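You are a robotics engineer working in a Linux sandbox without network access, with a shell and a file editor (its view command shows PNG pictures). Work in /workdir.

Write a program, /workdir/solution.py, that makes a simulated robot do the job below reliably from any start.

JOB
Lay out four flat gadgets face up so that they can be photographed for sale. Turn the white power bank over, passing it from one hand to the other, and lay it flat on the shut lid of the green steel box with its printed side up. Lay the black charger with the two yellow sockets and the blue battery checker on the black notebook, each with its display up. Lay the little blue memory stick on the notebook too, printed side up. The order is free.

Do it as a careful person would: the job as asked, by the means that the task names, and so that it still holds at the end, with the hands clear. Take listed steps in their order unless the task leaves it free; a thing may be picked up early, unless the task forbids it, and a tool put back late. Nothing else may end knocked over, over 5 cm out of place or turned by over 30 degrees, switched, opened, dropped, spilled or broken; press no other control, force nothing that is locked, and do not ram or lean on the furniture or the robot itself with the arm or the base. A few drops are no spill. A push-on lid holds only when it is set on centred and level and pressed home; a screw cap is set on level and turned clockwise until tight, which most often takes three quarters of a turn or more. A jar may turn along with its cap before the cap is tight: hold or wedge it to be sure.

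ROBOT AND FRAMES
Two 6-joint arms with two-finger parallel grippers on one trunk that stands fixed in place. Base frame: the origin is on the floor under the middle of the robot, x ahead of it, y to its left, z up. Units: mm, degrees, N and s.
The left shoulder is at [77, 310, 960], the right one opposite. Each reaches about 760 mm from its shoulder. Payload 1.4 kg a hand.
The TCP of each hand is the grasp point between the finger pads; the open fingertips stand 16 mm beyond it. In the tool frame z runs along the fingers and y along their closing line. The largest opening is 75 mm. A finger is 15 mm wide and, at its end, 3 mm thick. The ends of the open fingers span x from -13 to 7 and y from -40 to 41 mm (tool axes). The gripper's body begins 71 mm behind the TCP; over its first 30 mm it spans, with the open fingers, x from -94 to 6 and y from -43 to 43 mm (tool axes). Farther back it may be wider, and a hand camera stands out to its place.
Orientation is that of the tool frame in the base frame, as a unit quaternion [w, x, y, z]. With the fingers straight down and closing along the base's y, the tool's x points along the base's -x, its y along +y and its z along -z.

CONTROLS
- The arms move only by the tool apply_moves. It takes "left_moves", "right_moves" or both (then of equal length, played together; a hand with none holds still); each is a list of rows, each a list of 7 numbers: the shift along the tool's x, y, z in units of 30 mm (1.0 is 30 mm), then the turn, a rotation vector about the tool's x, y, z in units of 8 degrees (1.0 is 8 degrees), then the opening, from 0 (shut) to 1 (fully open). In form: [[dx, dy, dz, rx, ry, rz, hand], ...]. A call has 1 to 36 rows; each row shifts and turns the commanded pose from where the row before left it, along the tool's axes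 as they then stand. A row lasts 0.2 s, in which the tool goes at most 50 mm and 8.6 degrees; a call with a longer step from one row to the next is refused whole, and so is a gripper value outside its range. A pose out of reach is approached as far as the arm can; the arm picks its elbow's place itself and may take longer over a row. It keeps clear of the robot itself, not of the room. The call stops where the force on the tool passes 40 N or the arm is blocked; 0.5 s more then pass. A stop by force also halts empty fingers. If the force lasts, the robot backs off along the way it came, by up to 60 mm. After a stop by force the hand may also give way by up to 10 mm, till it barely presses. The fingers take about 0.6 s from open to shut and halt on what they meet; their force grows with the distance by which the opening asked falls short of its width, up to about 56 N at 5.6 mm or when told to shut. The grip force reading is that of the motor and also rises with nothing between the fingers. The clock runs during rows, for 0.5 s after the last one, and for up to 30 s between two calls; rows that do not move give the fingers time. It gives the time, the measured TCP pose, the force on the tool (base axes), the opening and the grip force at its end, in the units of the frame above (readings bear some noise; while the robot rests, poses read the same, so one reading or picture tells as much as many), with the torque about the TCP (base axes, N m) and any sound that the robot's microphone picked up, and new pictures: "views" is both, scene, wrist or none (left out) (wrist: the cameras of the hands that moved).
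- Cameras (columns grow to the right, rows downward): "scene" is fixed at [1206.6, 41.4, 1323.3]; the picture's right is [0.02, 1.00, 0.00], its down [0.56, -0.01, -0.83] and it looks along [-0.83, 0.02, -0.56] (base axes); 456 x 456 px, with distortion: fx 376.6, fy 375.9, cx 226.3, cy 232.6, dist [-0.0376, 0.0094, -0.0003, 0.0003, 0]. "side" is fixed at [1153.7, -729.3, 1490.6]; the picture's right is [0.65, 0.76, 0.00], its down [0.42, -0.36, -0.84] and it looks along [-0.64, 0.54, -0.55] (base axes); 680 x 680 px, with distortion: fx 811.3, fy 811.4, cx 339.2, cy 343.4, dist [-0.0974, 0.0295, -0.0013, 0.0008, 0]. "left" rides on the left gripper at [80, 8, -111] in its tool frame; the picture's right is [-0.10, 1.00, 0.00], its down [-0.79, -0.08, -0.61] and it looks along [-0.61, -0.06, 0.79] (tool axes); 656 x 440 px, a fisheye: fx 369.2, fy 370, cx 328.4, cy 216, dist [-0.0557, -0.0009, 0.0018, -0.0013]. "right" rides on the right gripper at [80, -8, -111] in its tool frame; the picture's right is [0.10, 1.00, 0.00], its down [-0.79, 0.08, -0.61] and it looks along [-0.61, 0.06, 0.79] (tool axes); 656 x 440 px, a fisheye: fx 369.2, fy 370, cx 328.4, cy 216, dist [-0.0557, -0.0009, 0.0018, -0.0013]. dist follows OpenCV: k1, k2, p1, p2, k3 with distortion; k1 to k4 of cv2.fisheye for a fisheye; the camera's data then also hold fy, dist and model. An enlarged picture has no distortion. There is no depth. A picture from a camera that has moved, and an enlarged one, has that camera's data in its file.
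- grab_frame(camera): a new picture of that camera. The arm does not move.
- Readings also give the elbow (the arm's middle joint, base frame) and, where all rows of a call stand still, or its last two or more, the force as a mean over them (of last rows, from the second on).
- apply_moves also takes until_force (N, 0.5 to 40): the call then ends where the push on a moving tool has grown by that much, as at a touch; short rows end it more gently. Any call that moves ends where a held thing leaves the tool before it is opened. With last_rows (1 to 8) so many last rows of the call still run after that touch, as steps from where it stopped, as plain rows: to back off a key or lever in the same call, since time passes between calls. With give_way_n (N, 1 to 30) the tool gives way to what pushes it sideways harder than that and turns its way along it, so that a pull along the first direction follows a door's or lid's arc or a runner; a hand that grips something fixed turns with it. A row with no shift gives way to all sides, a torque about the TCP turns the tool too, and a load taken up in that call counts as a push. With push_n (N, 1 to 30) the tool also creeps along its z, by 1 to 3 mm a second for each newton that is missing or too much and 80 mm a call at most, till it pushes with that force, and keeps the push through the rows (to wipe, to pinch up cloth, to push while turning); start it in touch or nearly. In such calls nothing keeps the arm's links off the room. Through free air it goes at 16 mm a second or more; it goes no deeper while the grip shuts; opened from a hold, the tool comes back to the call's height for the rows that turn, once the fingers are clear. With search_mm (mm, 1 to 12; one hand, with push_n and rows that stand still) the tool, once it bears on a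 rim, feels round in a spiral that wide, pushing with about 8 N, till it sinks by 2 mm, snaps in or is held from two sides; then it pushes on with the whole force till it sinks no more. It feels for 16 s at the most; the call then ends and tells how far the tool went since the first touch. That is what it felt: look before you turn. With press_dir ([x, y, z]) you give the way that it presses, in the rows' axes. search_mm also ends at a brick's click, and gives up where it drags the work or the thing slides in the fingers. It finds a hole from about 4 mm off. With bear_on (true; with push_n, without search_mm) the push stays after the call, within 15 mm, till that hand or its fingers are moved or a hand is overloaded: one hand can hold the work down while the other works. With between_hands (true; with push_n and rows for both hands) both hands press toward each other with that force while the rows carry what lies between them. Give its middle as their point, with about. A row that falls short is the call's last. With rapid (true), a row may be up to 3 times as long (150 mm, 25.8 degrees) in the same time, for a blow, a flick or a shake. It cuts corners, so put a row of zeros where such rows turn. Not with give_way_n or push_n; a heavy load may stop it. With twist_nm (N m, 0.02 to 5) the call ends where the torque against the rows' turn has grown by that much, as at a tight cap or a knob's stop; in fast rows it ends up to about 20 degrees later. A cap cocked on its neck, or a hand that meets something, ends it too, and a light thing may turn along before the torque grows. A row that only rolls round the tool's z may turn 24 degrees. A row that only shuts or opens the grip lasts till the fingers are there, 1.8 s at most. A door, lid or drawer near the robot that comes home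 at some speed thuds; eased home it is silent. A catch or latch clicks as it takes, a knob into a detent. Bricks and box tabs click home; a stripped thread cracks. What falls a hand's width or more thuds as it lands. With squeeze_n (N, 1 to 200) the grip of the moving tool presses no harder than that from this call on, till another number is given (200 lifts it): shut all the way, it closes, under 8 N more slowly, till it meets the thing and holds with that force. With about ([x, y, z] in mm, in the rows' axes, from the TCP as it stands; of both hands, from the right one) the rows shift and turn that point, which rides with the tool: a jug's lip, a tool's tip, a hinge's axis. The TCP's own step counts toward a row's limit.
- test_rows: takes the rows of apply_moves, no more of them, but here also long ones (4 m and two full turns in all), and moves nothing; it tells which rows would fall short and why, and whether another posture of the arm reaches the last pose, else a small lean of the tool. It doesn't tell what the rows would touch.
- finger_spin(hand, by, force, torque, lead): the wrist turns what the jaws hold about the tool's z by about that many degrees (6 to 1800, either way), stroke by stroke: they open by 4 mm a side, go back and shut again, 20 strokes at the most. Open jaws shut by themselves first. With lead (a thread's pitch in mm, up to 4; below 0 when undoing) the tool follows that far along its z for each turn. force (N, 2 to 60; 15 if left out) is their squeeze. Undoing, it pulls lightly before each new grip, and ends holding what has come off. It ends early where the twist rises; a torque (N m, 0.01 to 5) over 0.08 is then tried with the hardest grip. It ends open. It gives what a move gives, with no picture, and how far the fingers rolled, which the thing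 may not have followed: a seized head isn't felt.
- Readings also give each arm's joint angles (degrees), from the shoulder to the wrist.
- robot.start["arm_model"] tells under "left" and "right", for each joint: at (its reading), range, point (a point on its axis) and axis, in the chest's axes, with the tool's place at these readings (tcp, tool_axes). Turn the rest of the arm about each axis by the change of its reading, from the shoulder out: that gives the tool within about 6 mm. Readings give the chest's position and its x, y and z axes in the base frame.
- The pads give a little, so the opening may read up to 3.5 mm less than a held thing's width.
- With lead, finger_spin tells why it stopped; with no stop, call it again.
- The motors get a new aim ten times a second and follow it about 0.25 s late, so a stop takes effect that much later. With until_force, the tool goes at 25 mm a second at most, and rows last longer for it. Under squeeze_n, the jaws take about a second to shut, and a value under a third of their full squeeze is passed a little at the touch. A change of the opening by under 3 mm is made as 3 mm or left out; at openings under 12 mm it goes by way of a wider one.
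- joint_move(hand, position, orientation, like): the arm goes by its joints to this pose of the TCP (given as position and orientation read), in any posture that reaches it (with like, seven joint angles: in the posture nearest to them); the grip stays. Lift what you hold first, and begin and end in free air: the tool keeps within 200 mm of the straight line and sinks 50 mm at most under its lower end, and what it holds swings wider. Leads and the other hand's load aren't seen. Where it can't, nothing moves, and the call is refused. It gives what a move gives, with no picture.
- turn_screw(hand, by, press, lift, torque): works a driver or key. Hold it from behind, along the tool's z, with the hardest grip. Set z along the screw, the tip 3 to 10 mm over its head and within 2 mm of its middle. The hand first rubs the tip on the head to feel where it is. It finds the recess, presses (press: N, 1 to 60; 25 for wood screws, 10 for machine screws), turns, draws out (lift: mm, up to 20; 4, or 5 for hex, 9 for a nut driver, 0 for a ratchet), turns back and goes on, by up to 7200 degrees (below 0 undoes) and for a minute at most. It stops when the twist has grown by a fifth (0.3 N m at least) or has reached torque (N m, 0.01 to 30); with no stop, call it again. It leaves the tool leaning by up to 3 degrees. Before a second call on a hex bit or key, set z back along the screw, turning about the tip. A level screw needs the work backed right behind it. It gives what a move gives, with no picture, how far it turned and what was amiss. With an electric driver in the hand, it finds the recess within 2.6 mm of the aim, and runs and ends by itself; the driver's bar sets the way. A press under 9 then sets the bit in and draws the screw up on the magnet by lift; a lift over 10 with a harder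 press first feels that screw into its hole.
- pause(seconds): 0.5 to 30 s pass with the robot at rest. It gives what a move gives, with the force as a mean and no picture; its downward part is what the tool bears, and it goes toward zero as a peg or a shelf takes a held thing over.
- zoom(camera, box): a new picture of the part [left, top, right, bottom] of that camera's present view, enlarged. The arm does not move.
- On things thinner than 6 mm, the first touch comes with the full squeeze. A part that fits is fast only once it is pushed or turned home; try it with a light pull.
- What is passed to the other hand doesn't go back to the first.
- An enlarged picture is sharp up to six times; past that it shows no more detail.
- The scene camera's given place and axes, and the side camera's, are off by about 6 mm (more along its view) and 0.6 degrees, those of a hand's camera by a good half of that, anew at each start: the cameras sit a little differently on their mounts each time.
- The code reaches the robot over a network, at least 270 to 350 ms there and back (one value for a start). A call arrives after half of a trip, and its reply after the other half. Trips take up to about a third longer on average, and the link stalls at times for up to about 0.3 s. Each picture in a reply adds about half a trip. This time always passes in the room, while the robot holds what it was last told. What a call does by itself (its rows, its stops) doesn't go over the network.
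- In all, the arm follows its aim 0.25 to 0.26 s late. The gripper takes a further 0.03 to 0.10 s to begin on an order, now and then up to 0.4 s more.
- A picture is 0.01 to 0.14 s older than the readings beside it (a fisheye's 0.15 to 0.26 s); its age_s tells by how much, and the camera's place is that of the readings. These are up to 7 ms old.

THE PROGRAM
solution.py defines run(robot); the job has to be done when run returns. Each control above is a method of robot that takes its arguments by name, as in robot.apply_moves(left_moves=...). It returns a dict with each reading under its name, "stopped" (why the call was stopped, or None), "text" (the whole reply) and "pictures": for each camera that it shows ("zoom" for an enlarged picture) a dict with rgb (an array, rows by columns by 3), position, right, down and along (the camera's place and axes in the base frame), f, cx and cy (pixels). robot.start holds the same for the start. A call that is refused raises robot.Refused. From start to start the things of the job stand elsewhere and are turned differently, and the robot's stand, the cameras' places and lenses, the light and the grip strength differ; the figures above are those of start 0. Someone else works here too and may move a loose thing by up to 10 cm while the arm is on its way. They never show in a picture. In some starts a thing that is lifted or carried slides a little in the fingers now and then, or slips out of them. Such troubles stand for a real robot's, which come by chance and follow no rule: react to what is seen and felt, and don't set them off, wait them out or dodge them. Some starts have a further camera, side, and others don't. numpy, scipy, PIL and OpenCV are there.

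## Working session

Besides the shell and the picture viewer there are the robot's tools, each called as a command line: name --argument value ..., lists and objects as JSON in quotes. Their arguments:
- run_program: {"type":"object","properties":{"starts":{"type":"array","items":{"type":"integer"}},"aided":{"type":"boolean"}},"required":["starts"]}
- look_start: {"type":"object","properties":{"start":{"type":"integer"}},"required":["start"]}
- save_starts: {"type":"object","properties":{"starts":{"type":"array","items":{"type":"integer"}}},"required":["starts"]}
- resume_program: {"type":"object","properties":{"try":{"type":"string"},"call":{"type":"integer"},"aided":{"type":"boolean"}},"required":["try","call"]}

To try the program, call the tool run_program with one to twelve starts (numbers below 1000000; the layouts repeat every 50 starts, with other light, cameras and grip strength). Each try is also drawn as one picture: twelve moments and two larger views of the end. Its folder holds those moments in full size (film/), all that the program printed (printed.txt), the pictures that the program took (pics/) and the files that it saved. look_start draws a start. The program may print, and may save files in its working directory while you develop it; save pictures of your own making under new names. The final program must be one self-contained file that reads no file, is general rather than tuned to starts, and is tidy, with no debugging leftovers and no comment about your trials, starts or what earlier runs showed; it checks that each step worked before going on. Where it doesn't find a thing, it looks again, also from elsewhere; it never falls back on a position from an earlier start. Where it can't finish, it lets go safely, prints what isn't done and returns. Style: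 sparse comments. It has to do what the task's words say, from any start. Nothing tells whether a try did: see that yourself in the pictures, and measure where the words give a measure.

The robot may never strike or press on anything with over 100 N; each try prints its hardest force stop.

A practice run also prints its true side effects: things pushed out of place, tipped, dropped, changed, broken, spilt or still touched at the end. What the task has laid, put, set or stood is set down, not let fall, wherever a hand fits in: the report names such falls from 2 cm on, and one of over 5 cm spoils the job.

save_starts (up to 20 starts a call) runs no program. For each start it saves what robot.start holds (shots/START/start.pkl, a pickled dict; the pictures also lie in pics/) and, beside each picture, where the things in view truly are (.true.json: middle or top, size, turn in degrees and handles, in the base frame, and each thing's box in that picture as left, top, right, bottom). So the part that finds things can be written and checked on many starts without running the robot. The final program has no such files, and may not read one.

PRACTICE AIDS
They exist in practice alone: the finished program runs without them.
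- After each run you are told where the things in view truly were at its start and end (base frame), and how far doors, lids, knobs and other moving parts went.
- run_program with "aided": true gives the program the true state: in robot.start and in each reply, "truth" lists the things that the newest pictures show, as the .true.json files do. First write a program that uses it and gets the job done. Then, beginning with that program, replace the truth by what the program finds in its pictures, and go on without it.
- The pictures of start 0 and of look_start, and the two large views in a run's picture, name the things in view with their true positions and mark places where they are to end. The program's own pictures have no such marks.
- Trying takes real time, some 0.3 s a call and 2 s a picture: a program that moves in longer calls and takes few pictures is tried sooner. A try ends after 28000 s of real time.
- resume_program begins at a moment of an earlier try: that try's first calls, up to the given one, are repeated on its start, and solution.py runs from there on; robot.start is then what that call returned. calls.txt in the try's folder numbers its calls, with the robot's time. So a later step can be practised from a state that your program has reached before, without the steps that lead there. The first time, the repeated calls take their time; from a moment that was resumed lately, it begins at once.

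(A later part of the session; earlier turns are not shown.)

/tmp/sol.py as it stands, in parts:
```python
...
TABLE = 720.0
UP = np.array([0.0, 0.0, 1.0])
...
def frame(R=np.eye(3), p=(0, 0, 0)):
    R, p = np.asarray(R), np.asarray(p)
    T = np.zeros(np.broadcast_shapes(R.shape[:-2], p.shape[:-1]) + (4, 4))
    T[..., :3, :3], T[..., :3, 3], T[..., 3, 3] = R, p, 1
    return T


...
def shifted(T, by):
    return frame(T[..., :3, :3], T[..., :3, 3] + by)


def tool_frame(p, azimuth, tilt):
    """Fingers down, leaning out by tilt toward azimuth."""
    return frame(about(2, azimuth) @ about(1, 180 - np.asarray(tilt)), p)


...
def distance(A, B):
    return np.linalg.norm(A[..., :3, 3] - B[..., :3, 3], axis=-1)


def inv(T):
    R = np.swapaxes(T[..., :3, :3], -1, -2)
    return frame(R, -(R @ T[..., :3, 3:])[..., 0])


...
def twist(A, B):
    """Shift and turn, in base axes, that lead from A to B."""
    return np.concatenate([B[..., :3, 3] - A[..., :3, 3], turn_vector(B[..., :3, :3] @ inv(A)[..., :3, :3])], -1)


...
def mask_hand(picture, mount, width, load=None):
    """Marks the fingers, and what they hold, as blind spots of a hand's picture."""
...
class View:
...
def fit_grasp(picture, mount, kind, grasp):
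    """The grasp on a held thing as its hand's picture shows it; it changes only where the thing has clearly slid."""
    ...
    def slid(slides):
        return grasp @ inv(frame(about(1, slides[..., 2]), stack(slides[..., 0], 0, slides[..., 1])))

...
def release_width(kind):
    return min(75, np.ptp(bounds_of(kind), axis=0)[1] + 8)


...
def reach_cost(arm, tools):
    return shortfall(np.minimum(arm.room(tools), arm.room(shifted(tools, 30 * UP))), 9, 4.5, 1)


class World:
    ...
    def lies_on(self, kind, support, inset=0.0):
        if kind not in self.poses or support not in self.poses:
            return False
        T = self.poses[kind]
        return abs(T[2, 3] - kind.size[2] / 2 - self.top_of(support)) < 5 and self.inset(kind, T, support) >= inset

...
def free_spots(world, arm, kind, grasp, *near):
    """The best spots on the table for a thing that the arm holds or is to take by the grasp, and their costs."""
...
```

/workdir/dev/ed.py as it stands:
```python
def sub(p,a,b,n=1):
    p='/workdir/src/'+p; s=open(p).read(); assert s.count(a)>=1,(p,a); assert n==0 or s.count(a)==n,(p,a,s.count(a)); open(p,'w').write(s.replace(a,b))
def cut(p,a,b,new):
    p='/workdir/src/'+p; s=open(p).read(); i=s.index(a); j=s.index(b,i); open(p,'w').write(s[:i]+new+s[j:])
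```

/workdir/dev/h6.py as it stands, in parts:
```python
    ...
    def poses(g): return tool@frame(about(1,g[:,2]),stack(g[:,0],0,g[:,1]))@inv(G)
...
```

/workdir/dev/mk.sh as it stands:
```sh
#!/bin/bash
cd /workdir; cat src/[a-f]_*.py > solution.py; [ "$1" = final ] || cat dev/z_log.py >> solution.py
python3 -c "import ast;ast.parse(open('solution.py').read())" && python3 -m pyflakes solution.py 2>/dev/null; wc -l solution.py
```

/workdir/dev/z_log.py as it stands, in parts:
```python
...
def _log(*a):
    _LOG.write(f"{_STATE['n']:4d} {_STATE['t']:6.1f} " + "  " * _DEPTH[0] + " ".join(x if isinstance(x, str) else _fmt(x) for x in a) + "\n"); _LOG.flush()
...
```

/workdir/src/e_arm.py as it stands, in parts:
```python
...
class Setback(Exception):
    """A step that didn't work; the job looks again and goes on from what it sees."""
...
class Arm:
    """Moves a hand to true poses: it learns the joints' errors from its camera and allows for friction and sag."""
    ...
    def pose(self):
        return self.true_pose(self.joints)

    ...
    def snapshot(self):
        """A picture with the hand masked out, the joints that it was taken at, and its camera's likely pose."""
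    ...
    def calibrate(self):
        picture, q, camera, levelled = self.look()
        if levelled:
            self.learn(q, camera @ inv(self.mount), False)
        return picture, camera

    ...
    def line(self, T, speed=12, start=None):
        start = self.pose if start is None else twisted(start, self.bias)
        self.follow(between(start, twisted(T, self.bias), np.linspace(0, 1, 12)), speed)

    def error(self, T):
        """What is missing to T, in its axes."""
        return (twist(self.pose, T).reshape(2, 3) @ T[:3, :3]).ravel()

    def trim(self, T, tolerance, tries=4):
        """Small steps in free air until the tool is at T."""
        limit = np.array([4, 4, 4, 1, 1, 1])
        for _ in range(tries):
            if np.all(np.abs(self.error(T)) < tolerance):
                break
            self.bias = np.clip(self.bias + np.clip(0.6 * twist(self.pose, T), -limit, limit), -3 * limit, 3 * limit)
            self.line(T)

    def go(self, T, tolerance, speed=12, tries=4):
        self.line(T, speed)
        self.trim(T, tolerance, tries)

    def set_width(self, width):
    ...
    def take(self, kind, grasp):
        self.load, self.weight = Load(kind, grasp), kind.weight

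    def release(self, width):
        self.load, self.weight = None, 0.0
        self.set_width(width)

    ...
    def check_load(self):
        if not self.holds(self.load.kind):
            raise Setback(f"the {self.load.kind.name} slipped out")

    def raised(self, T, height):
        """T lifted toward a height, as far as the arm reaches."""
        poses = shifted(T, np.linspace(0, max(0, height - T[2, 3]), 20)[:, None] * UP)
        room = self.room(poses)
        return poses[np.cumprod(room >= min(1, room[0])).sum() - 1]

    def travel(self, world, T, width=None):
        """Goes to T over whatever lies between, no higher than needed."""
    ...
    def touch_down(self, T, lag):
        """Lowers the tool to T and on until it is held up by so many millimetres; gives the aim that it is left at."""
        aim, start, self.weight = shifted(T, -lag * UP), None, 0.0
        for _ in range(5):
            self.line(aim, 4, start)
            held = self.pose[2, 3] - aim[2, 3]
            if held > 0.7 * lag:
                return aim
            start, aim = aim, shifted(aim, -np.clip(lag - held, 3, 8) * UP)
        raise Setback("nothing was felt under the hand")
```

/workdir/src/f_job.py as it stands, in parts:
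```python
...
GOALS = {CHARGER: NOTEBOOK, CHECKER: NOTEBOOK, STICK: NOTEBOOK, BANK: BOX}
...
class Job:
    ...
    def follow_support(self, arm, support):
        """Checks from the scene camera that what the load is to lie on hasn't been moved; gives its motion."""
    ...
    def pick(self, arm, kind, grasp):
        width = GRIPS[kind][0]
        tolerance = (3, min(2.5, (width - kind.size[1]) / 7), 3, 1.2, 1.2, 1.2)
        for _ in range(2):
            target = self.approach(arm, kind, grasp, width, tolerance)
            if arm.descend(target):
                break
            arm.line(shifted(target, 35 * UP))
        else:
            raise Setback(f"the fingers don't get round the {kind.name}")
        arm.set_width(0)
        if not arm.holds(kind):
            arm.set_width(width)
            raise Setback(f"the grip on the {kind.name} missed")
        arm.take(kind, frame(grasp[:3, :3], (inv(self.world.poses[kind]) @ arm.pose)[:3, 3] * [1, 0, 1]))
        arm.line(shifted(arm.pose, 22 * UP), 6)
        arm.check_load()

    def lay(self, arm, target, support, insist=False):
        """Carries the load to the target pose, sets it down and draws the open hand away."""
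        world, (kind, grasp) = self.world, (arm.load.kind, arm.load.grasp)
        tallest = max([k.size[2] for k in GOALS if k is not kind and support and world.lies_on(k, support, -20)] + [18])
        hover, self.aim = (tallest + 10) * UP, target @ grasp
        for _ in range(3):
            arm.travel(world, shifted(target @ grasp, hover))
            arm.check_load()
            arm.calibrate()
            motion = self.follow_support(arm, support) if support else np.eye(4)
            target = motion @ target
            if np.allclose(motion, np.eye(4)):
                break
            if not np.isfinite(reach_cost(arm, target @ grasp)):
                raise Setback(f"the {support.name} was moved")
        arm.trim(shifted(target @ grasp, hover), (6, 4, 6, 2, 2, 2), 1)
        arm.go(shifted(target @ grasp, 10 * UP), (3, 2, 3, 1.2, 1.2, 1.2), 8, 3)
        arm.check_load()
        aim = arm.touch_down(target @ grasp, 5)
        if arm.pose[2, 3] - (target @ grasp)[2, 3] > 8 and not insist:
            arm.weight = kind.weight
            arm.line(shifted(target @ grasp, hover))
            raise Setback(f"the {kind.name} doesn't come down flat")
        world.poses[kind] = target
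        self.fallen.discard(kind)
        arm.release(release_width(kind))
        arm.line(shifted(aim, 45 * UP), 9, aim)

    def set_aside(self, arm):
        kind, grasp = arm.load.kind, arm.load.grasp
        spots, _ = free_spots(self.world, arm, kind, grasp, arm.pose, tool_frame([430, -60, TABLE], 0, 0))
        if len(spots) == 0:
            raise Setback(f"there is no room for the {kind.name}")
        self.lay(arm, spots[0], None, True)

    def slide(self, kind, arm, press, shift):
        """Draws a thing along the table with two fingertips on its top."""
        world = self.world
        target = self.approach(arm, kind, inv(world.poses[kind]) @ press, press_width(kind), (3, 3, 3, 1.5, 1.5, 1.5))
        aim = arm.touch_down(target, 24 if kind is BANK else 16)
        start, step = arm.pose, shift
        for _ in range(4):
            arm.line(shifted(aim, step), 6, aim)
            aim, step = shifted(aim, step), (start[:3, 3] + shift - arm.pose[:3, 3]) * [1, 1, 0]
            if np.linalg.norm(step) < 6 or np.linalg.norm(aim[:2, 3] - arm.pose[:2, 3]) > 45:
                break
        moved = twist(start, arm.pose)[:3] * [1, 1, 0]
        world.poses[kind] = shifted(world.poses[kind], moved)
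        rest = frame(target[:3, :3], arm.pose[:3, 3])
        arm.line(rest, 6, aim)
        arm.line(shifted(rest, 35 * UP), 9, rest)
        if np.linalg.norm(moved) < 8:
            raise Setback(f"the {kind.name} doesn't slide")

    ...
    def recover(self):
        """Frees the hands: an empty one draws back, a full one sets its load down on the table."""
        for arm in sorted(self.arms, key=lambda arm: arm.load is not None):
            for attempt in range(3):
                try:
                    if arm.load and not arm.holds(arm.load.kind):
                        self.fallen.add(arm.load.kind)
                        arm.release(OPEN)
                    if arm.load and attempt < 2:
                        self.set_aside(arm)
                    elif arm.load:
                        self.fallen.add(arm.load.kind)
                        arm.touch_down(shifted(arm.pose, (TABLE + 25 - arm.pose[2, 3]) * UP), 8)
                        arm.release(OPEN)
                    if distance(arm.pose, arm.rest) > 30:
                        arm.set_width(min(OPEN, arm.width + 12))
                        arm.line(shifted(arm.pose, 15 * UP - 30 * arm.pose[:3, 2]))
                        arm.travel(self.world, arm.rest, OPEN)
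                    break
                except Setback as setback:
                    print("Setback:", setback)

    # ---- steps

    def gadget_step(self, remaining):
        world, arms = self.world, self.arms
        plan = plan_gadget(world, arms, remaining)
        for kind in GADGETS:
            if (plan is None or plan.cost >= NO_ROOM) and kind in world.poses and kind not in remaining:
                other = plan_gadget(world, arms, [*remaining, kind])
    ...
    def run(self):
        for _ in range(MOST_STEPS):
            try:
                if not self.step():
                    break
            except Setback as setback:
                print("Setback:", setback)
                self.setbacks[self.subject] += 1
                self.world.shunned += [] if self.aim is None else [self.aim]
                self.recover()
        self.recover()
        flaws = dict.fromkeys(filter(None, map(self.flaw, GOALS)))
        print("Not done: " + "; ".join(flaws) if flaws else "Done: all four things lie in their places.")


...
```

View /workdir/v/h5.png

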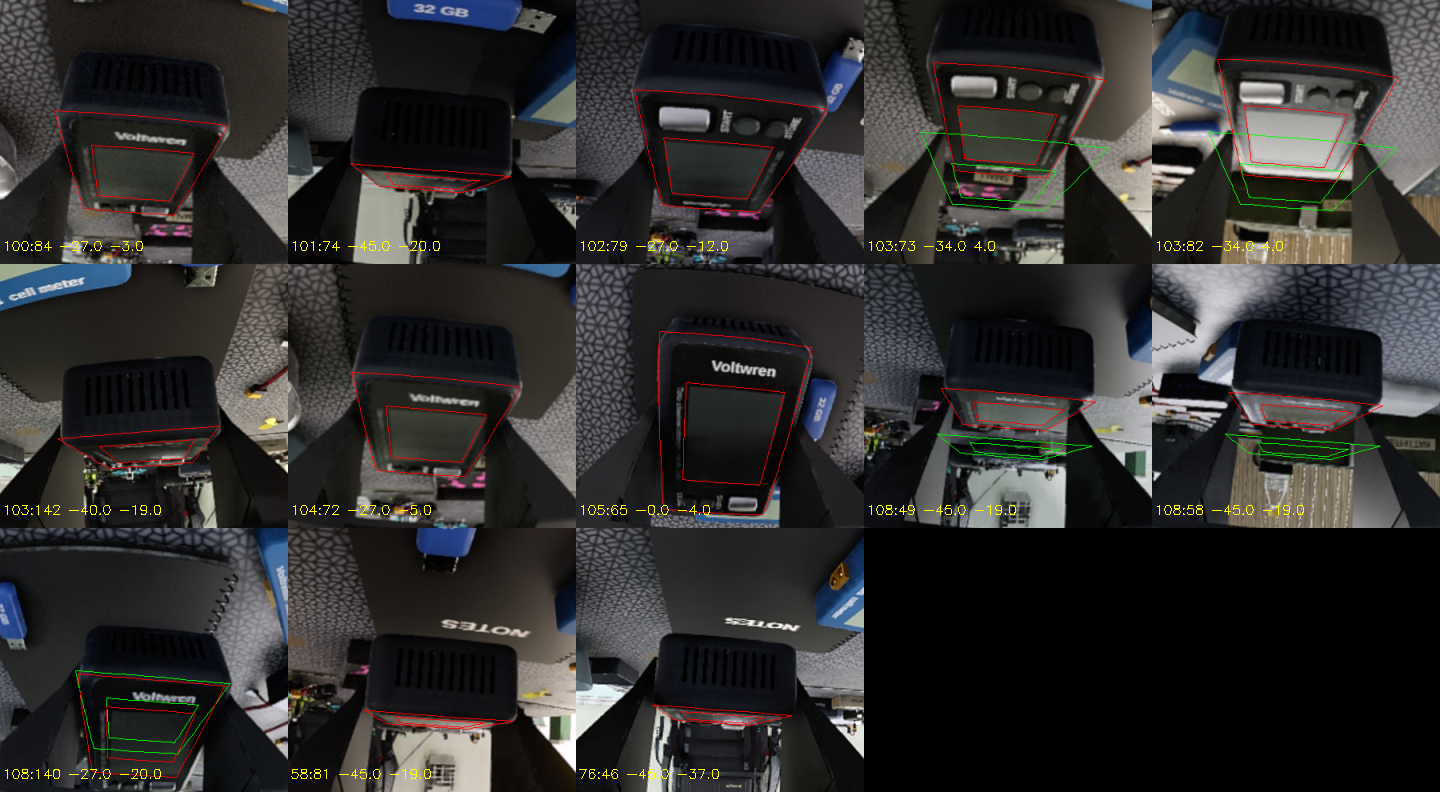

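```bash
cd /workdir && cat > /tmp/e2.py <<'EOF'
import sys; sys.path.insert(0,'/workdir/dev')
from ed import *
sub('e_arm.py','''    def raised(self, T, height):''','''    def watch_load(self, picture):
        """Corrects the grasp from a picture of the load; gives how far that has slid."""
        load, old = self.load, self.load.grasp
        load.grasp = fit_grasp(mask_hand(picture, self.mount, self.width), self.mount, load.kind, old)
        return distance(old, load.grasp)

    def raised(self, T, height):''')
cut('e_arm.py','        for _ in range(5):\n            self.line(aim, 4, start)','        raise Setback("nothing was felt','''        for _ in range(9):
            self.line(aim, 4, start)
            held = self.pose[2, 3] - aim[2, 3]
            if 0.7 * lag < held < lag + 7:
                return aim
            start, aim = aim, shifted(aim, (held - lag if held > lag else -np.clip(lag - held, 3, 8)) * UP)
''')
cut('f_job.py','''        arm.line(shifted(arm.pose, 22 * UP), 6)''','    def slide(self','''        arm.line(shifted(arm.pose, 22 * UP), 6)
        arm.check_load()
        if arm.watch_load(arm.snapshot()[0]) > 7:
            self.let_go(arm, arm.touch_down(frame(target[:3, :3], (self.world.poses[kind] @ arm.load.grasp)[:3, 3]), 5))
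            raise Setback(f"the {kind.name} slid in the fingers")

    def let_go(self, arm, aim):
        arm.release(release_width(arm.load.kind))
        arm.line(shifted(aim, 45 * UP), 9, aim)

    def lay(self, arm, target, support, insist=False):
        """Carries the load to the target pose, sets it down and draws the open hand away."""
        world, load, kind = self.world, arm.load, arm.load.kind
        tallest = max([k.size[2] for k in GOALS if k is not kind and support and world.lies_on(k, support, -20)] + [18])
        hover, self.aim = (tallest + 10) * UP, target @ load.grasp
        for _ in range(3):
            arm.travel(world, shifted(self.aim, hover))
            arm.check_load()
            arm.watch_load(arm.calibrate()[0])
            if support:
                target = self.follow_support(arm, support) @ target
            if np.allclose(self.aim, target @ load.grasp):
                break
            self.aim = target @ load.grasp
            if not np.isfinite(reach_cost(arm, self.aim)):
                raise Setback(f"the place for the {kind.name} is out of reach")
        arm.trim(shifted(self.aim, hover), (6, 4, 6, 2, 2, 2), 1)
        arm.line(shifted(self.aim, 10 * UP), 8)
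        if arm.pose[2, 3] - self.aim[2, 3] < 15:
            arm.trim(shifted(self.aim, 10 * UP), (3, 2, 3, 1.2, 1.2, 1.2), 3)
        arm.check_load()
        aim = arm.touch_down(self.aim, 5)
        held_up = arm.pose[2, 3] - self.aim[2, 3]
        if held_up > 8 and not insist:
            arm.take(kind, shifted(load.grasp, held_up * UP))
            arm.line(shifted(aim, hover), 9, aim)
            raise Setback(f"the {kind.name} doesn't come down flat")
        world.poses[kind] = target
        self.fallen.discard(kind)
        self.let_go(arm, aim)

    def set_aside(self, arm, insist=False):
        kind, grasp = arm.load.kind, arm.load.grasp
        spots, _ = free_spots(self.world, arm, kind, grasp, arm.pose, tool_frame([430, -60, TABLE], 0, 0))
        if len(spots) == 0:
            raise Setback(f"there is no room for the {kind.name}")
        self.lay(arm, spots[0], None, insist)

''')
sub('f_job.py','''                        self.set_aside(arm)
                    elif arm.load:''','''                        self.set_aside(arm, attempt > 0)
                    elif arm.load:''')
sub('f_job.py','''                except Setback as setback:
                    print("Setback:", setback)

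    # ---- steps''','''                except Setback as setback:
                    self.note(setback)

    def note(self, setback):
        print("Setback:", setback)
        if self.aim is not None:
            self.world.shunned.append(self.aim)
        self.aim = None

    # ---- steps''')
sub('f_job.py','''                print("Setback:", setback)
                self.setbacks[self.subject] += 1
                self.world.shunned += [] if self.aim is None else [self.aim]
''','''                self.setbacks[self.subject] += 1
                self.note(setback)
''')
EOF
python3 /tmp/e2.py && cat >> dev/z_log.py <<'EOF'
_wl = Arm.watch_load
def _w(s, p):
    old = s.load.grasp; r = _wl(s, p)
    if r: _log("SLID", s.load.kind, twist(np.eye(4), inv(s.load.grasp) @ old))
    return r
Arm.watch_load = _w
EOF
dev/mk.sh; grep -h -A1 -E "line\((left|right), <[^>]*>, 8\)" runs/013*/log.txt | grep "line(" | grep ", 8)" | python3 -c "
import sys,re
import numpy as np
d=[]
for l in sys.stdin:
    m=re.findall(r'<([-\d.]+) ([-\d.]+) ([-\d.]+)',l)
    if len(m)==2: d.append(float(m[1][2])-float(m[0][2]))
print(np.round(np.sort(d),1))"
```

```text
1814 solution.py
[-4.3 -4.2 -3.6 -3.3 -3.2 -2.9 -2.9 -2.6 -2.4 -2.2 -1.9 -1.8 -1.6 -1.6
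 -1.5 -1.4 -1.4 -1.1 -1.  -0.8 -0.4 -0.4 -0.4 -0.3 -0.2 -0.2 -0.1 -0.1
 -0.1 -0.1  0.2  0.4  0.4  0.5  0.5  0.7  1.   1.2  1.4  4.6  5.   5.6
  6.8  7.5  9.  13.5 24.3 32.5]
```

```bash
cd /workdir && grep -A3 -E "line\((left|right), <[^>]*>, 8\)" runs/013*/log.txt | python3 -c "
import sys,re
L=sys.stdin.read().split('\n')
for i,l in enumerate(L):
    if ', 8) ' in l:
        m=re.findall(r'<([-\d.]+) ([-\d.]+) ([-\d.]+)',l)
        if len(m)==2 and 4<float(m[1][2])-float(m[0][2])<14:
            for x in L[i:i+3]: print(re.sub(' +',' ',x[8:])[:190])
"
```

```text
_start101/log.txt: 76 123.4 line(right, <623.3 -42.2 765.3 az-15.1 t-45.0 r0.0>, 8) -> None at <624.6 -40.2 769.9 az-14.9 t-45.4 r0.3> w63.1 F[-11.9 -7.3 0.6]
_start101/log.txt- 77 124.8 line(right, <623.3 -42.2 765.3 az-15.1 t-45.0 r0.0>) -> None at <623.7 -42.9 767.2 az-15.4 t-45.2 r0.2> w63.1 F[-2.8 -2.3 -0.8]
_start101/log.txt- 77 124.8 trim(right, <623.3 -42.2 765.3 az-15.1 t-45.0 r0.0>, (3, 2, 3, 1.20, 1.20, 1.20), 3) -> None [ 1.8 0.6 0.9 -0.1 0.2 -0.3]
_start103/log.txt: 75 122.0 line(right, <600.7 -38.0 765.8 az3.1 t-34.0 r0.0>, 8) -> None at <604.4 -37.1 779.3 az3.3 t-35.2 r0.4> w61.2 F[5.2 3. 1.7]
_start103/log.txt- 76 123.6 line(right, <600.7 -38.0 765.8 az3.1 t-34.0 r0.0>) -> None at <604.6 -36.0 778.0 az3.1 t-35.0 r0.4> w61.2 F[-6.6 -4.1 2.1]
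_start103/log.txt- 77 125.2 line(right, <600.7 -38.0 765.8 az3.1 t-34.0 r0.0>) -> None at <605.3 -36.5 776.5 az3.0 t-35.2 r0.3> w61.2 F[-6. -2.3 3.4]
_start108/log.txt: 51 83.6 line(right, <692.5 -150.0 764.9 az16.3 t-45.0 r0.0>, 8) -> None at <694.4 -148.9 773.9 az16.2 t-45.7 r0.1> w61.3 F[-8.4 -2.5 1.9]
_start108/log.txt- 52 85.2 line(right, <692.5 -150.0 764.9 az16.3 t-45.0 r0.0>) -> None at <696.1 -148.9 774.1 az16.4 t-45.9 r-0.1> w61.3 F[-6.6 -1.8 1.2]
_start108/log.txt- 53 86.8 line(right, <692.5 -150.0 764.9 az16.3 t-45.0 r0.0>) -> None at <697.0 -149.8 773.3 az16.5 t-46.2 r-0.1> w61.3 F[-14. -2.8 3.7]
_start108/log.txt: 169 292.7 line(right, <701.3 -159.9 760.4 az16.3 t-45.0 r0.0>, 8) -> None at <703.7 -160.8 765.4 az16.0 t-45.5 r-0.3> w51.8 F[1.2 0.3 1.7]
_start108/log.txt- 170 294.1 line(right, <701.3 -159.9 760.4 az16.3 t-45.0 r0.0>) -> None at <699.4 -161.5 755.6 az16.2 t-44.4 r-0.3> w51.8 F[-0.6 -0.1 0.9]
_start108/log.txt- 171 295.5 line(right, <701.3 -159.9 760.4 az16.3 t-45.0 r0.0>) -> None at <699.1 -160.5 755.6 az16.2 t-44.4 r-0.1> w51.8 F[-2.2 0.1 -1.7]
_start123/log.txt: 23 41.7 line(right, <604.4 -34.2 759.8 az0.3 t-34.0 r0.0>, 8) -> None at <608.8 -30.6 767.3 az0.5 t-35.2 r0.8> w51.8 F[-1.1 0.5 1. ]
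_start123/log.txt- 24 43.4 line(right, <604.4 -34.2 759.8 az0.3 t-34.0 r0.0>) -> None at <600.1 -37.3 751.7 az0.1 t-32.8 r-0.6> w51.8 F[-7.4 -3. 1.4]
_start123/log.txt- 25 44.8 line(right, <604.4 -34.2 759.8 az0.3 t-34.0 r0.0>) -> None at <603.7 -35.5 756.1 az0.2 t-33.8 r-0.3> w51.8 F[-3.1 -2.6 -2.3]
_start123/log.txt: 79 135.9 line(right, <669.7 -106.0 765.6 az0.4 t-40.0 r0.0>, 8) -> None at <672.1 -105.6 771.2 az0.0 t-40.7 r0.1> w63.2 F[-6.8 -1.9 -0.5]
_start123/log.txt- 80 137.4 line(right, <669.7 -106.0 765.6 az0.4 t-40.0 r0.0>) -> None at <666.7 -107.0 760.6 az0.7 t-39.2 r0.1> w63.2 F[-9.8 -2.3 0.6]
_start123/log.txt- 81 138.9 line(right, <669.7 -106.0 765.6 az0.4 t-40.0 r0.0>) -> None at <668.6 -105.5 765.2 az0.6 t-39.7 r-0.0> w63.2 F[-10.1 -3.5 -1.2]
_start58/log.txt: 83 129.9 line(right, <695.0 -148.2 764.3 az16.3 t-45.0 r0.0>, 8) -> None at <695.7 -147.8 771.1 az16.5 t-45.4 r-0.4> w63.0 F[-0.4 0.1 0.8]
_start58/log.txt- 84 131.4 line(right, <695.0 -148.2 764.3 az16.3 t-45.0 r0.0>) -> None at <693.9 -149.1 761.0 az16.2 t-44.6 r0.0> w63.0 F[-6.3 -1.2 -1.1]
_start58/log.txt- 85 132.8 line(right, <695.0 -148.2 764.3 az16.3 t-45.0 r0.0>) -> None at <695.2 -149.0 761.6 az16.3 t-44.9 r0.2> w63.0 F[-7.2 -1.3 -1.2]
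```

```bash
cd /workdir && cat > /tmp/e3.py <<'EOF'
import sys; sys.path.insert(0,'/workdir/dev')
from ed import *
sub('f_job.py','''        arm.line(shifted(self.aim, 10 * UP), 8)
        if arm.pose[2, 3] - self.aim[2, 3] < 15:
            arm.trim(shifted(self.aim, 10 * UP), (3, 2, 3, 1.2, 1.2, 1.2), 3)
''','''        arm.go(shifted(self.aim, 10 * UP), (3, 2, 3, 1.2, 1.2, 1.2), 8, 3)
''')
cut('e_arm.py','    def trim(self','    def go(self','''    def trim(self, T, tolerance, tries=4):
        """Small steps until the tool is at T, or something holds it up."""
        limit = np.array([4, 4, 4, 1, 1, 1])
        for _ in range(tries):
            if np.all(np.abs(self.error(T)) < tolerance):
                break
            missing = twist(self.pose, T)
            self.bias = np.clip(self.bias + np.clip(0.6 * missing, -limit, limit), -3 * limit, 3 * limit)
            self.line(T)
            if self.load and self.pose[2, 3] - T[2, 3] > max(7, -missing[2] - 2):
                break

''')
EOF
python3 /tmp/e3.py && dev/mk.sh
```

```text
1815 solution.py
```

run_program --starts '[103,108,106,107,109,110,111,112,113,114,115,116]'

```text
start 103: the program ran to its end; ended at 329 s after 212 calls; force stops 0; side effects: none; picture: runs/014_start103/film.png
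truly, at the start (base frame, mm): power bank middle [429.0, 142.0, 728.0], turned 87.0 degrees; battery box lid middle [419.0, 298.0, 792.0], turned to -0.0 degrees (shut 0.0, open 105.0); black dual charger middle [353.0, -165.0, 736.0], turned 167.0 degrees; notebook middle [577.0, -16.0, 726.0], turned 93.0 degrees; blue battery checker middle [385.0, -64.0, 729.0], turned -104.0 degrees; usb stick middle [502.0, -332.0, 724.0], turned -87.0 degrees; dual charger current roller middle [313.0, -170.0, 751.0], turned to -0.0 degrees (shut 0.0, open 360.0); battery box catch middle [420.0, 217.0, 799.0], turned to 0.0 degrees (shut 0.0, open 90.0); dual charger power inlet middle [327.0, -189.0, 734.0], slid to -0.0 (shut 0.0, open 0.0); dual charger right socket middle [346.0, -133.0, 734.0], slid to -0.0 (shut 0.0, open 0.0); dual charger left socket middle [374.0, -140.0, 734.0], slid to -0.0 (shut 0.0, open 0.0); battery checker socket middle [361.0, -58.0, 729.0], slid to -0.0 (shut 0.0, open 0.0); green steel battery box middle [420.0, 294.0, 757.0], turned 0.0 degrees; purple flight battery middle [601.0, 132.0, 733.0], turned -4.0 degrees; orange flight battery middle [601.0, 198.0, 733.0], turned 1.0 degrees; steel parts dish middle [605.0, -235.0, 741.0], turned -90.0 degrees
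truly, at the end (base frame, mm): power bank middle [416.0, 299.0, 801.0], turned -89.0 degrees; battery box lid middle [419.0, 298.0, 792.0], turned to -0.0 degrees (shut 0.0, open 105.0); black dual charger middle [615.0, -35.0, 749.0], turned -178.0 degrees; notebook middle [577.0, -16.0, 726.0], turned 93.0 degrees; blue battery checker middle [517.0, -37.0, 742.0], turned -87.0 degrees; usb stick middle [517.0, 34.0, 737.0], turned 4.0 degrees; battery box catch middle [420.0, 217.0, 799.0], turned to 0.0 degrees (shut 0.0, open 90.0); green steel battery box middle [420.0, 294.0, 757.0], turned 0.0 degrees; kitchen scale middle [380.0, -500.0, 729.0], turned -90.0 degrees; kitchen scale tare button middle [294.0, -555.0, 739.0], slid to -0.0 (shut 0.0, open 2.0); blue flight battery middle [601.0, 328.0, 733.0], turned 3.0 degrees; green flight battery middle [601.0, 262.0, 733.0], turned -2.0 degrees; battery checker socket middle [492.0, -37.0, 742.0], slid to -0.0 (shut 0.0, open 0.0); orange flight battery middle [601.0, 198.0, 733.0], turned 1.0 degrees
truly, parts that move: battery box lid turns from 0 (shut) to 105 (open) degrees: -0 at the start, -0 to -0 on the way, -0 at the end; dual charger current roller turns from 0 (shut) to 360 (open) degrees: -0 at the start, -0 to -0 on the way, -0 at the end; battery box catch turns from 0 (shut) to 90 (open) degrees: 0 at the start, 0 to 0 on the way, 0 at the end; dual charger power inlet slides from 0 (shut) to 0 (open) mm: -0 at the start, -0 to -0 on the way, -0 at the end; dual charger right socket slides from 0 (shut) to 0 (open) mm: -0 at the start, -0 to 0.1 on the way, -0 at the end; dual charger left socket slides from 0 (shut) to 0 (open) mm: -0 at the start, -0 to 0.3 on the way, -0 at the end; battery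 checker socket slides from 0 (shut) to 0 (open) mm: -0 at the start, -0 to 0.3 on the way, -0 at the end; kitchen scale tare button slides from 0 (shut) to 2 (open) mm: -0 at the start, -0 to -0 on the way, -0 at the end
Setback: the right arm was stopped: stopped in row 1 (right hand): the held thing left the tool; the commanded pose is now the measured one
Setback: the right arm was stopped: stopped in row 6 (right hand): the held thing left the tool; the commanded pose is now the measured one
Done: all four things lie in their places.
calls 212 t 324

start 108: the program ran to its end; ended at 281 s after 185 calls; force stops 0; side effects: none; picture: runs/014_start108/film.png
truly, at the start (base frame, mm): power bank middle [429.0, 42.0, 728.0], turned 87.0 degrees; battery box lid middle [419.0, 198.0, 792.0], turned to -0.0 degrees (shut 0.0, open 105.0); black dual charger middle [332.0, -327.0, 736.0], turned -90.0 degrees; notebook middle [657.0, -121.0, 726.0], turned -74.0 degrees; blue battery checker middle [326.0, -34.0, 729.0], turned 8.0 degrees; usb stick middle [416.0, -419.0, 724.0], turned -8.0 degrees; lid middle [585.0, 580.0, 930.0], turned -90.0 degrees; mug middle [585.0, 460.0, 767.0], turned 30.0 degrees; water bottle middle [585.0, 580.0, 826.0], turned -90.0 degrees; dual charger left socket middle [302.0, -313.0, 734.0], slid to -0.0 (shut 0.0, open 0.0); sponge middle [585.0, 350.0, 736.0]; dual charger right socket middle [302.0, -341.0, 734.0], slid to -0.0 (shut 0.0, open 0.0); dual charger current roller middle [346.0, -365.0, 751.0], turned to -0.0 degrees (shut 0.0, open 360.0); green steel battery box middle [420.0, 194.0, 757.0], turned 0.0 degrees; dual charger power inlet middle [361.0, -347.0, 734.0], slid to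 -0.0 (shut 0.0, open 0.0); battery box catch middle [420.0, 117.0, 799.0], turned to 0.0 degrees (shut 0.0, open 90.0)
truly, at the end (base frame, mm): power bank middle [415.0, 205.0, 801.0], turned -90.0 degrees; battery box lid middle [419.0, 198.0, 792.0], turned to -0.0 degrees (shut 0.0, open 105.0); black dual charger middle [700.0, -143.0, 749.0], turned 17.0 degrees; notebook middle [657.0, -121.0, 726.0], turned -74.0 degrees; blue battery checker middle [594.0, -95.0, 742.0], turned 15.0 degrees; usb stick middle [616.0, -186.0, 737.0], turned 16.0 degrees; battery box catch middle [420.0, 117.0, 799.0], turned to 0.0 degrees (shut 0.0, open 90.0); green steel battery box middle [420.0, 194.0, 757.0], turned 0.0 degrees; kitchen scale middle [380.0, -600.0, 729.0], turned -90.0 degrees; kitchen scale tare button middle [294.0, -655.0, 739.0], slid to -0.0 (shut 0.0, open 2.0); sponge middle [585.0, 350.0, 736.0]; mug middle [585.0, 460.0, 767.0], turned 30.0 degrees
truly, parts that move: battery box lid turns from 0 (shut) to 105 (open) degrees: -0 at the start, -0 to -0 on the way, -0 at the end; dual charger left socket slides from 0 (shut) to 0 (open) mm: -0 at the start, -0 to 0.3 on the way, -0 at the end; dual charger right socket slides from 0 (shut) to 0 (open) mm: -0 at the start, -0 to -0 on the way, -0 at the end; dual charger current roller turns from 0 (shut) to 360 (open) degrees: -0 at the start, -0 to -0 on the way, -0 at the end; dual charger power inlet slides from 0 (shut) to 0 (open) mm: -0 at the start, -0 to -0 on the way, -0 at the end; battery box catch turns from 0 (shut) to 90 (open) degrees: 0 at the start, 0 to 0 on the way, 0 at the end; kitchen scale tare button slides from 0 (shut) to 2 (open) mm: -0 at the start, -0 to -0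 on the way, -0 at the end; dual charger store key slides from 0 (shut) to 2 (open) mm: -0 at the start, -0 to -0 on the way, -0 at the end
Setback: the power bank isn't where it was
Done: all four things lie in their places.
calls 185 t 277

start 106: the program ran to its end; ended at 251 s after 182 calls; force stops 0; side effects: none; picture: runs/014_start106/film.png
truly, at the start (base frame, mm): power bank middle [429.0, 92.0, 728.0], turned 87.0 degrees; battery box lid middle [419.0, 248.0, 792.0], turned to -0.0 degrees (shut 0.0, open 105.0); black dual charger middle [367.0, -241.0, 736.0], turned -58.0 degrees; notebook middle [576.0, -83.0, 726.0], turned -7.0 degrees; blue battery checker middle [345.0, -81.0, 729.0], turned 19.0 degrees; usb stick middle [478.0, -392.0, 724.0], turned -24.0 degrees; battery checker socket middle [353.0, -104.0, 729.0], slid to -0.0 (shut 0.0, open 0.0); dual charger current roller middle [399.0, -266.0, 751.0], turned to -0.0 degrees (shut 0.0, open 360.0); dual charger power inlet middle [402.0, -242.0, 734.0], slid to -0.0 (shut 0.0, open 0.0); green steel battery box middle [420.0, 244.0, 757.0], turned 0.0 degrees; battery box catch middle [420.0, 167.0, 799.0], turned to 0.0 degrees (shut 0.0, open 90.0); lid middle [585.0, 630.0, 930.0], turned -90.0 degrees; mug middle [585.0, 510.0, 767.0], turned 30.0 degrees; sponge middle [585.0, 400.0, 736.0]; water bottle middle [585.0, 630.0, 826.0], turned -90.0 degrees; blue flight battery middle [601.0, 278.0, 733.0], turned 3.0 degrees
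truly, at the end (base frame, mm): power bank middle [421.0, 252.0, 801.0], turned -90.0 degrees; battery box lid middle [419.0, 248.0, 792.0], turned to -0.0 degrees (shut 0.0, open 105.0); black dual charger middle [578.0, -38.0, 749.0], turned -7.0 degrees; notebook middle [576.0, -83.0, 726.0], turned -7.0 degrees; blue battery checker middle [587.0, -130.0, 742.0], turned -97.0 degrees; usb stick middle [525.0, -126.0, 737.0], turned 83.0 degrees; battery box catch middle [420.0, 167.0, 799.0], turned to 0.0 degrees (shut 0.0, open 90.0); green steel battery box middle [420.0, 244.0, 757.0], turned 0.0 degrees; kitchen scale middle [380.0, -550.0, 729.0], turned -90.0 degrees; kitchen scale tare button middle [294.0, -605.0, 739.0], slid to -0.0 (shut 0.0, open 2.0); blue flight battery middle [601.0, 278.0, 733.0], turned 3.0 degrees; sponge middle [585.0, 400.0, 736.0]; green flight battery middle [601.0, 212.0, 733.0], turned -2.0 degrees; battery checker socket middle [563.0, -127.0, 742.0], slid to -0.0 (shut 0.0, open 0.0)
truly, parts that move: battery box lid turns from 0 (shut) to 105 (open) degrees: -0 at the start, -0 to -0 on the way, -0 at the end; battery checker socket slides from 0 (shut) to 0 (open) mm: -0 at the start, -0 to 0.3 on the way, -0 at the end; dual charger current roller turns from 0 (shut) to 360 (open) degrees: -0 at the start, -0 to -0 on the way, -0 at the end; dual charger power inlet slides from 0 (shut) to 0 (open) mm: -0 at the start, -0 to -0 on the way, -0 at the end; battery box catch turns from 0 (shut) to 90 (open) degrees: 0 at the start, 0 to 0 on the way, 0 at the end; kitchen scale tare button slides from 0 (shut) to 2 (open) mm: -0 at the start, -0 to -0 on the way, -0 at the end; dual charger store key slides from 0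 (shut) to 2 (open) mm: -0 at the start, -0 to -0 on the way, -0 at the end; dual charger start key slides from 0 (shut) to 2 (open) mm: -0 at the start, -0 to -0 on the way, -0 at the end
Done: all four things lie in their places.
calls 182 t 243

start 107: the program ran to its end; ended at 231 s after 151 calls; force stops 0; side effects: none; picture: runs/014_start107/film.png
truly, at the start (base frame, mm): power bank middle [430.0, 43.0, 728.0], turned 87.0 degrees; battery box lid middle [419.0, 198.0, 792.0], turned to -0.0 degrees (shut 0.0, open 105.0); black dual charger middle [318.0, -284.0, 736.0], turned -170.0 degrees; notebook middle [579.0, -136.0, 726.0], turned 0.0 degrees; blue battery checker middle [321.0, -12.0, 729.0], turned 57.0 degrees; usb stick middle [454.0, -332.0, 724.0], turned 165.0 degrees; dual charger store key middle [278.0, -276.0, 753.0], slid to -0.0 (shut 0.0, open 2.0); dual charger start key middle [280.0, -285.0, 753.0], slid to -0.0 (shut 0.0, open 2.0); dual charger right socket middle [299.0, -257.0, 734.0], slid to -0.0 (shut 0.0, open 0.0); dual charger left socket middle [327.0, -253.0, 734.0], slid to -0.0 (shut 0.0, open 0.0); dual charger current roller middle [283.0, -304.0, 751.0], turned to -0.0 degrees (shut 0.0, open 360.0); battery checker socket middle [342.0, -26.0, 729.0], slid to -0.0 (shut 0.0, open 0.0); dual charger power inlet middle [304.0, -317.0, 734.0], slid to -0.0 (shut 0.0, open 0.0); lid middle [585.0, 580.0, 930.0], turned -90.0 degrees; green steel battery box middle [420.0, 194.0, 757.0], turned 0.0 degrees; battery box catch middle [420.0, 117.0, 799.0], turned to 0.0 degrees (shut 0.0, open 90.0)
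truly, at the end (base frame, mm): power bank middle [408.0, 202.0, 801.0], turned -90.0 degrees; battery box lid middle [419.0, 198.0, 792.0], turned to -0.0 degrees (shut 0.0, open 105.0); black dual charger middle [557.0, -101.0, 749.0], turned 89.0 degrees; notebook middle [579.0, -136.0, 726.0], turned 0.0 degrees; blue battery checker middle [599.0, -192.0, 742.0], turned 0.0 degrees; usb stick middle [535.0, -196.0, 737.0], turned 90.0 degrees; battery box catch middle [420.0, 117.0, 799.0], turned to 0.0 degrees (shut 0.0, open 90.0); green steel battery box middle [420.0, 194.0, 757.0], turned 0.0 degrees; kitchen scale middle [380.0, -600.0, 729.0], turned -90.0 degrees; sponge middle [585.0, 350.0, 736.0]; kitchen scale tare button middle [294.0, -655.0, 739.0], slid to -0.0 (shut 0.0, open 2.0); mug middle [585.0, 460.0, 767.0], turned 30.0 degrees; dual charger power inlet middle [528.0, -81.0, 747.0], slid to -0.0 (shut 0.0, open 0.0); blue flight battery middle [601.0, 228.0, 733.0], turned 3.0 degrees; battery checker socket middle [598.0, -217.0, 742.0], slid to -0.0 (shut 0.0, open 0.0); dual charger current roller middle [544.0, -63.0, 764.0], turned to -0.0 degrees (shut 0.0, open 360.0)
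truly, parts that move: battery box lid turns from 0 (shut) to 105 (open) degrees: -0 at the start, -0 to -0 on the way, -0 at the end; dual charger store key slides from 0 (shut) to 2 (open) mm: -0 at the start, -0 to -0 on the way, -0 at the end; dual charger start key slides from 0 (shut) to 2 (open) mm: -0 at the start, -0 to -0 on the way, -0 at the end; dual charger right socket slides from 0 (shut) to 0 (open) mm: -0 at the start, -0 to 0.3 on the way, -0 at the end; dual charger left socket slides from 0 (shut) to 0 (open) mm: -0 at the start, -0 to 0.3 on the way, -0 at the end; dual charger current roller turns from 0 (shut) to 360 (open) degrees: -0 at the start, -0 to -0 on the way, -0 at the end; battery checker socket slides from 0 (shut) to 0 (open) mm: -0 at the start, -0 to 0.3 on the way, -0 at the end; dual charger power inlet slides from 0 (shut) to 0 (open) mm: -0 at the start, -0 to 0.3 on the way, -0 at the end
Done: all four things lie in their places.
calls 151 t 227

start 109: the program ran to its end; ended at 259 s after 169 calls; force stops 0; side effects: none; picture: runs/014_start109/film.png
truly, at the start (base frame, mm): power bank middle [429.0, 92.0, 728.0], turned 87.0 degrees; battery box lid middle [419.0, 248.0, 792.0], turned to -0.0 degrees (shut 0.0, open 105.0); black dual charger middle [312.0, -221.0, 736.0], turned -80.0 degrees; notebook middle [553.0, -85.0, 726.0], turned -84.0 degrees; blue battery checker middle [370.0, 12.0, 729.0], turned 169.0 degrees; usb stick middle [479.0, -401.0, 724.0], turned -25.0 degrees; dual charger start key middle [313.0, -259.0, 753.0], slid to -0.0 (shut 0.0, open 2.0); dual charger store key middle [304.0, -261.0, 753.0], slid to -0.0 (shut 0.0, open 2.0); dual charger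 current roller middle [332.0, -256.0, 751.0], turned to -0.0 degrees (shut 0.0, open 360.0); dual charger power inlet middle [344.0, -235.0, 734.0], slid to -0.0 (shut 0.0, open 0.0); dual charger right socket middle [285.0, -240.0, 734.0], slid to -0.0 (shut 0.0, open 0.0); dual charger left socket middle [280.0, -212.0, 734.0], slid to -0.0 (shut 0.0, open 0.0); green steel battery box middle [420.0, 244.0, 757.0], turned 0.0 degrees; battery box catch middle [420.0, 167.0, 799.0], turned to 0.0 degrees (shut 0.0, open 90.0); battery checker socket middle [375.0, 36.0, 729.0], slid to -0.0 (shut 0.0, open 0.0); lid middle [585.0, 630.0, 930.0], turned -90.0 degrees
truly, at the end (base frame, mm): power bank middle [414.0, 255.0, 801.0], turned -89.0 degrees; battery box lid middle [419.0, 248.0, 792.0], turned to -0.0 degrees (shut 0.0, open 105.0); black dual charger middle [584.0, -76.0, 749.0], turned -174.0 degrees; notebook middle [553.0, -85.0, 726.0], turned -84.0 degrees; blue battery checker middle [488.0, -79.0, 742.0], turned 95.0 degrees; usb stick middle [505.0, -145.0, 737.0], turned 6.0 degrees; battery box catch middle [420.0, 167.0, 799.0], turned to 0.0 degrees (shut 0.0, open 90.0); green steel battery box middle [420.0, 244.0, 757.0], turned 0.0 degrees; kitchen scale middle [380.0, -550.0, 729.0], turned -90.0 degrees; kitchen scale tare button middle [294.0, -605.0, 739.0], slid to -0.0 (shut 0.0, open 2.0); battery checker socket middle [513.0, -77.0, 742.0], slid to -0.0 (shut 0.0, open 0.0); blue flight battery middle [601.0, 278.0, 733.0], turned 3.0 degrees; dual charger current roller middle [548.0, -94.0, 764.0], turned to -0.0 degrees (shut 0.0, open 360.0); sponge middle [585.0, 400.0, 736.0]; green flight battery middle [601.0, 212.0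, 733.0], turned -2.0 degrees; dual charger start key middle [546.0, -74.0, 766.0], slid to -0.0 (shut 0.0, open 2.0)
truly, parts that move: battery box lid turns from 0 (shut) to 105 (open) degrees: -0 at the start, -0 to -0 on the way, -0 at the end; dual charger start key slides from 0 (shut) to 2 (open) mm: -0 at the start, -0 to -0 on the way, -0 at the end; dual charger store key slides from 0 (shut) to 2 (open) mm: -0 at the start, -0 to -0 on the way, -0 at the end; dual charger current roller turns from 0 (shut) to 360 (open) degrees: -0 at the start, -0 to -0 on the way, -0 at the end; dual charger power inlet slides from 0 (shut) to 0 (open) mm: -0 at the start, -0 to -0 on the way, -0 at the end; dual charger right socket slides from 0 (shut) to 0 (open) mm: -0 at the start, -0 to -0 on the way, -0 at the end; dual charger left socket slides from 0 (shut) to 0 (open) mm: -0 at the start, -0 to 0.3 on the way, -0 at the end; battery box catch turns from 0 (shut) to 90 (open) degrees: 0 at the start, 0 to 0 on the way, 0 at the end
Done: all four things lie in their places.
calls 169 t 253

start 110: the program ran to its end; ended at 345 s after 210 calls; force stops 0; side effects: none; picture: runs/014_start110/film.png
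truly, at the start (base frame, mm): power bank middle [379.0, 142.0, 728.0], turned 87.0 degrees; battery box lid middle [369.0, 298.0, 792.0], turned to -0.0 degrees (shut 0.0, open 105.0); black dual charger middle [251.0, -269.0, 736.0], turned 171.0 degrees; notebook middle [485.0, -13.0, 726.0], turned -96.0 degrees; blue battery checker middle [249.0, -127.0, 729.0], turned -90.0 degrees; usb stick middle [378.0, -289.0, 724.0], turned 4.0 degrees; battery box catch middle [370.0, 217.0, 799.0], turned to 0.0 degrees (shut 0.0, open 90.0); dual charger left socket middle [270.0, -242.0, 734.0], slid to -0.0 (shut 0.0, open 0.0); dual charger store key middle [216.0, -248.0, 753.0], slid to -0.0 (shut 0.0, open 2.0); dual charger right socket middle [242.0, -238.0, 734.0], slid to -0.0 (shut 0.0, open 0.0); dual charger start key middle [214.0, -258.0, 753.0], slid to -0.0 (shut 0.0, open 2.0); dual charger current roller middle [211.0, -277.0, 751.0], turned to -0.0 degrees (shut 0.0, open 360.0); dual charger power inlet middle [227.0, -295.0, 734.0], slid to -0.0 (shut 0.0, open 0.0); battery checker socket middle [224.0, -127.0, 729.0], slid to -0.0 (shut 0.0, open 0.0); green steel battery box middle [370.0, 294.0, 757.0], turned 0.0 degrees; steel parts dish middle [555.0, -235.0, 741.0], turned -90.0 degrees
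truly, at the end (base frame, mm): power bank middle [371.0, 300.0, 801.0], turned -88.0 degrees; battery box lid middle [369.0, 298.0, 792.0], turned to -0.0 degrees (shut 0.0, open 105.0); black dual charger middle [428.0, -17.0, 749.0], turned -96.0 degrees; notebook middle [485.0, -13.0, 726.0], turned -96.0 degrees; blue battery checker middle [525.0, 7.0, 742.0], turned -6.0 degrees; usb stick middle [507.0, -70.0, 737.0], turned -7.0 degrees; battery box catch middle [370.0, 217.0, 799.0], turned to 0.0 degrees (shut 0.0, open 90.0); green steel battery box middle [370.0, 294.0, 757.0], turned 0.0 degrees; kitchen scale middle [330.0, -500.0, 729.0], turned -90.0 degrees; kitchen scale tare button middle [244.0, -555.0, 739.0], slid to -0.0 (shut 0.0, open 2.0); dual charger store key middle [409.0, -54.0, 766.0], slid to -0.0 (shut 0.0, open 2.0); dual charger start key middle [419.0, -55.0, 766.0], slid to -0.0 (shut 0.0, open 2.0); dual charger current roller middle [438.0, -57.0, 764.0], turned to -0.0 degrees (shut 0.0, open 360.0); dual charger right socket middle [397.0, -28.0, 747.0], slid to -0.0 (shut 0.0, open 0.0); green flight battery middle [551.0, 262.0, 733.0], turned -2.0 degrees; blue flight battery middle [551.0, 328.0, 733.0], turned 3.0 degrees
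truly, parts that move: battery box lid turns from 0 (shut) to 105 (open) degrees: -0 at the start, -0 to -0 on the way, -0 at the end; battery box catch turns from 0 (shut) to 90 (open) degrees: 0 at the start, 0 to 0 on the way, 0 at the end; dual charger left socket slides from 0 (shut) to 0 (open) mm: -0 at the start, -0 to -0 on the way, -0 at the end; dual charger store key slides from 0 (shut) to 2 (open) mm: -0 at the start, -0 to -0 on the way, -0 at the end; dual charger right socket slides from 0 (shut) to 0 (open) mm: -0 at the start, -0 to -0 on the way, -0 at the end; dual charger start key slides from 0 (shut) to 2 (open) mm: -0 at the start, -0 to -0 on the way, -0 at the end; dual charger current roller turns from 0 (shut) to 360 (open) degrees: -0 at the start, -0 to -0 on the way, -0 at the end; dual charger power inlet slides from 0 (shut) to 0 (open) mm: -0 at the start, -0 to -0 on the way, -0 at the end
Done: all four things lie in their places.
calls 210 t 340

start 111: the program ran to its end; ended at 354 s after 225 calls; force stops 0; side effects: none; picture: runs/014_start111/film.png
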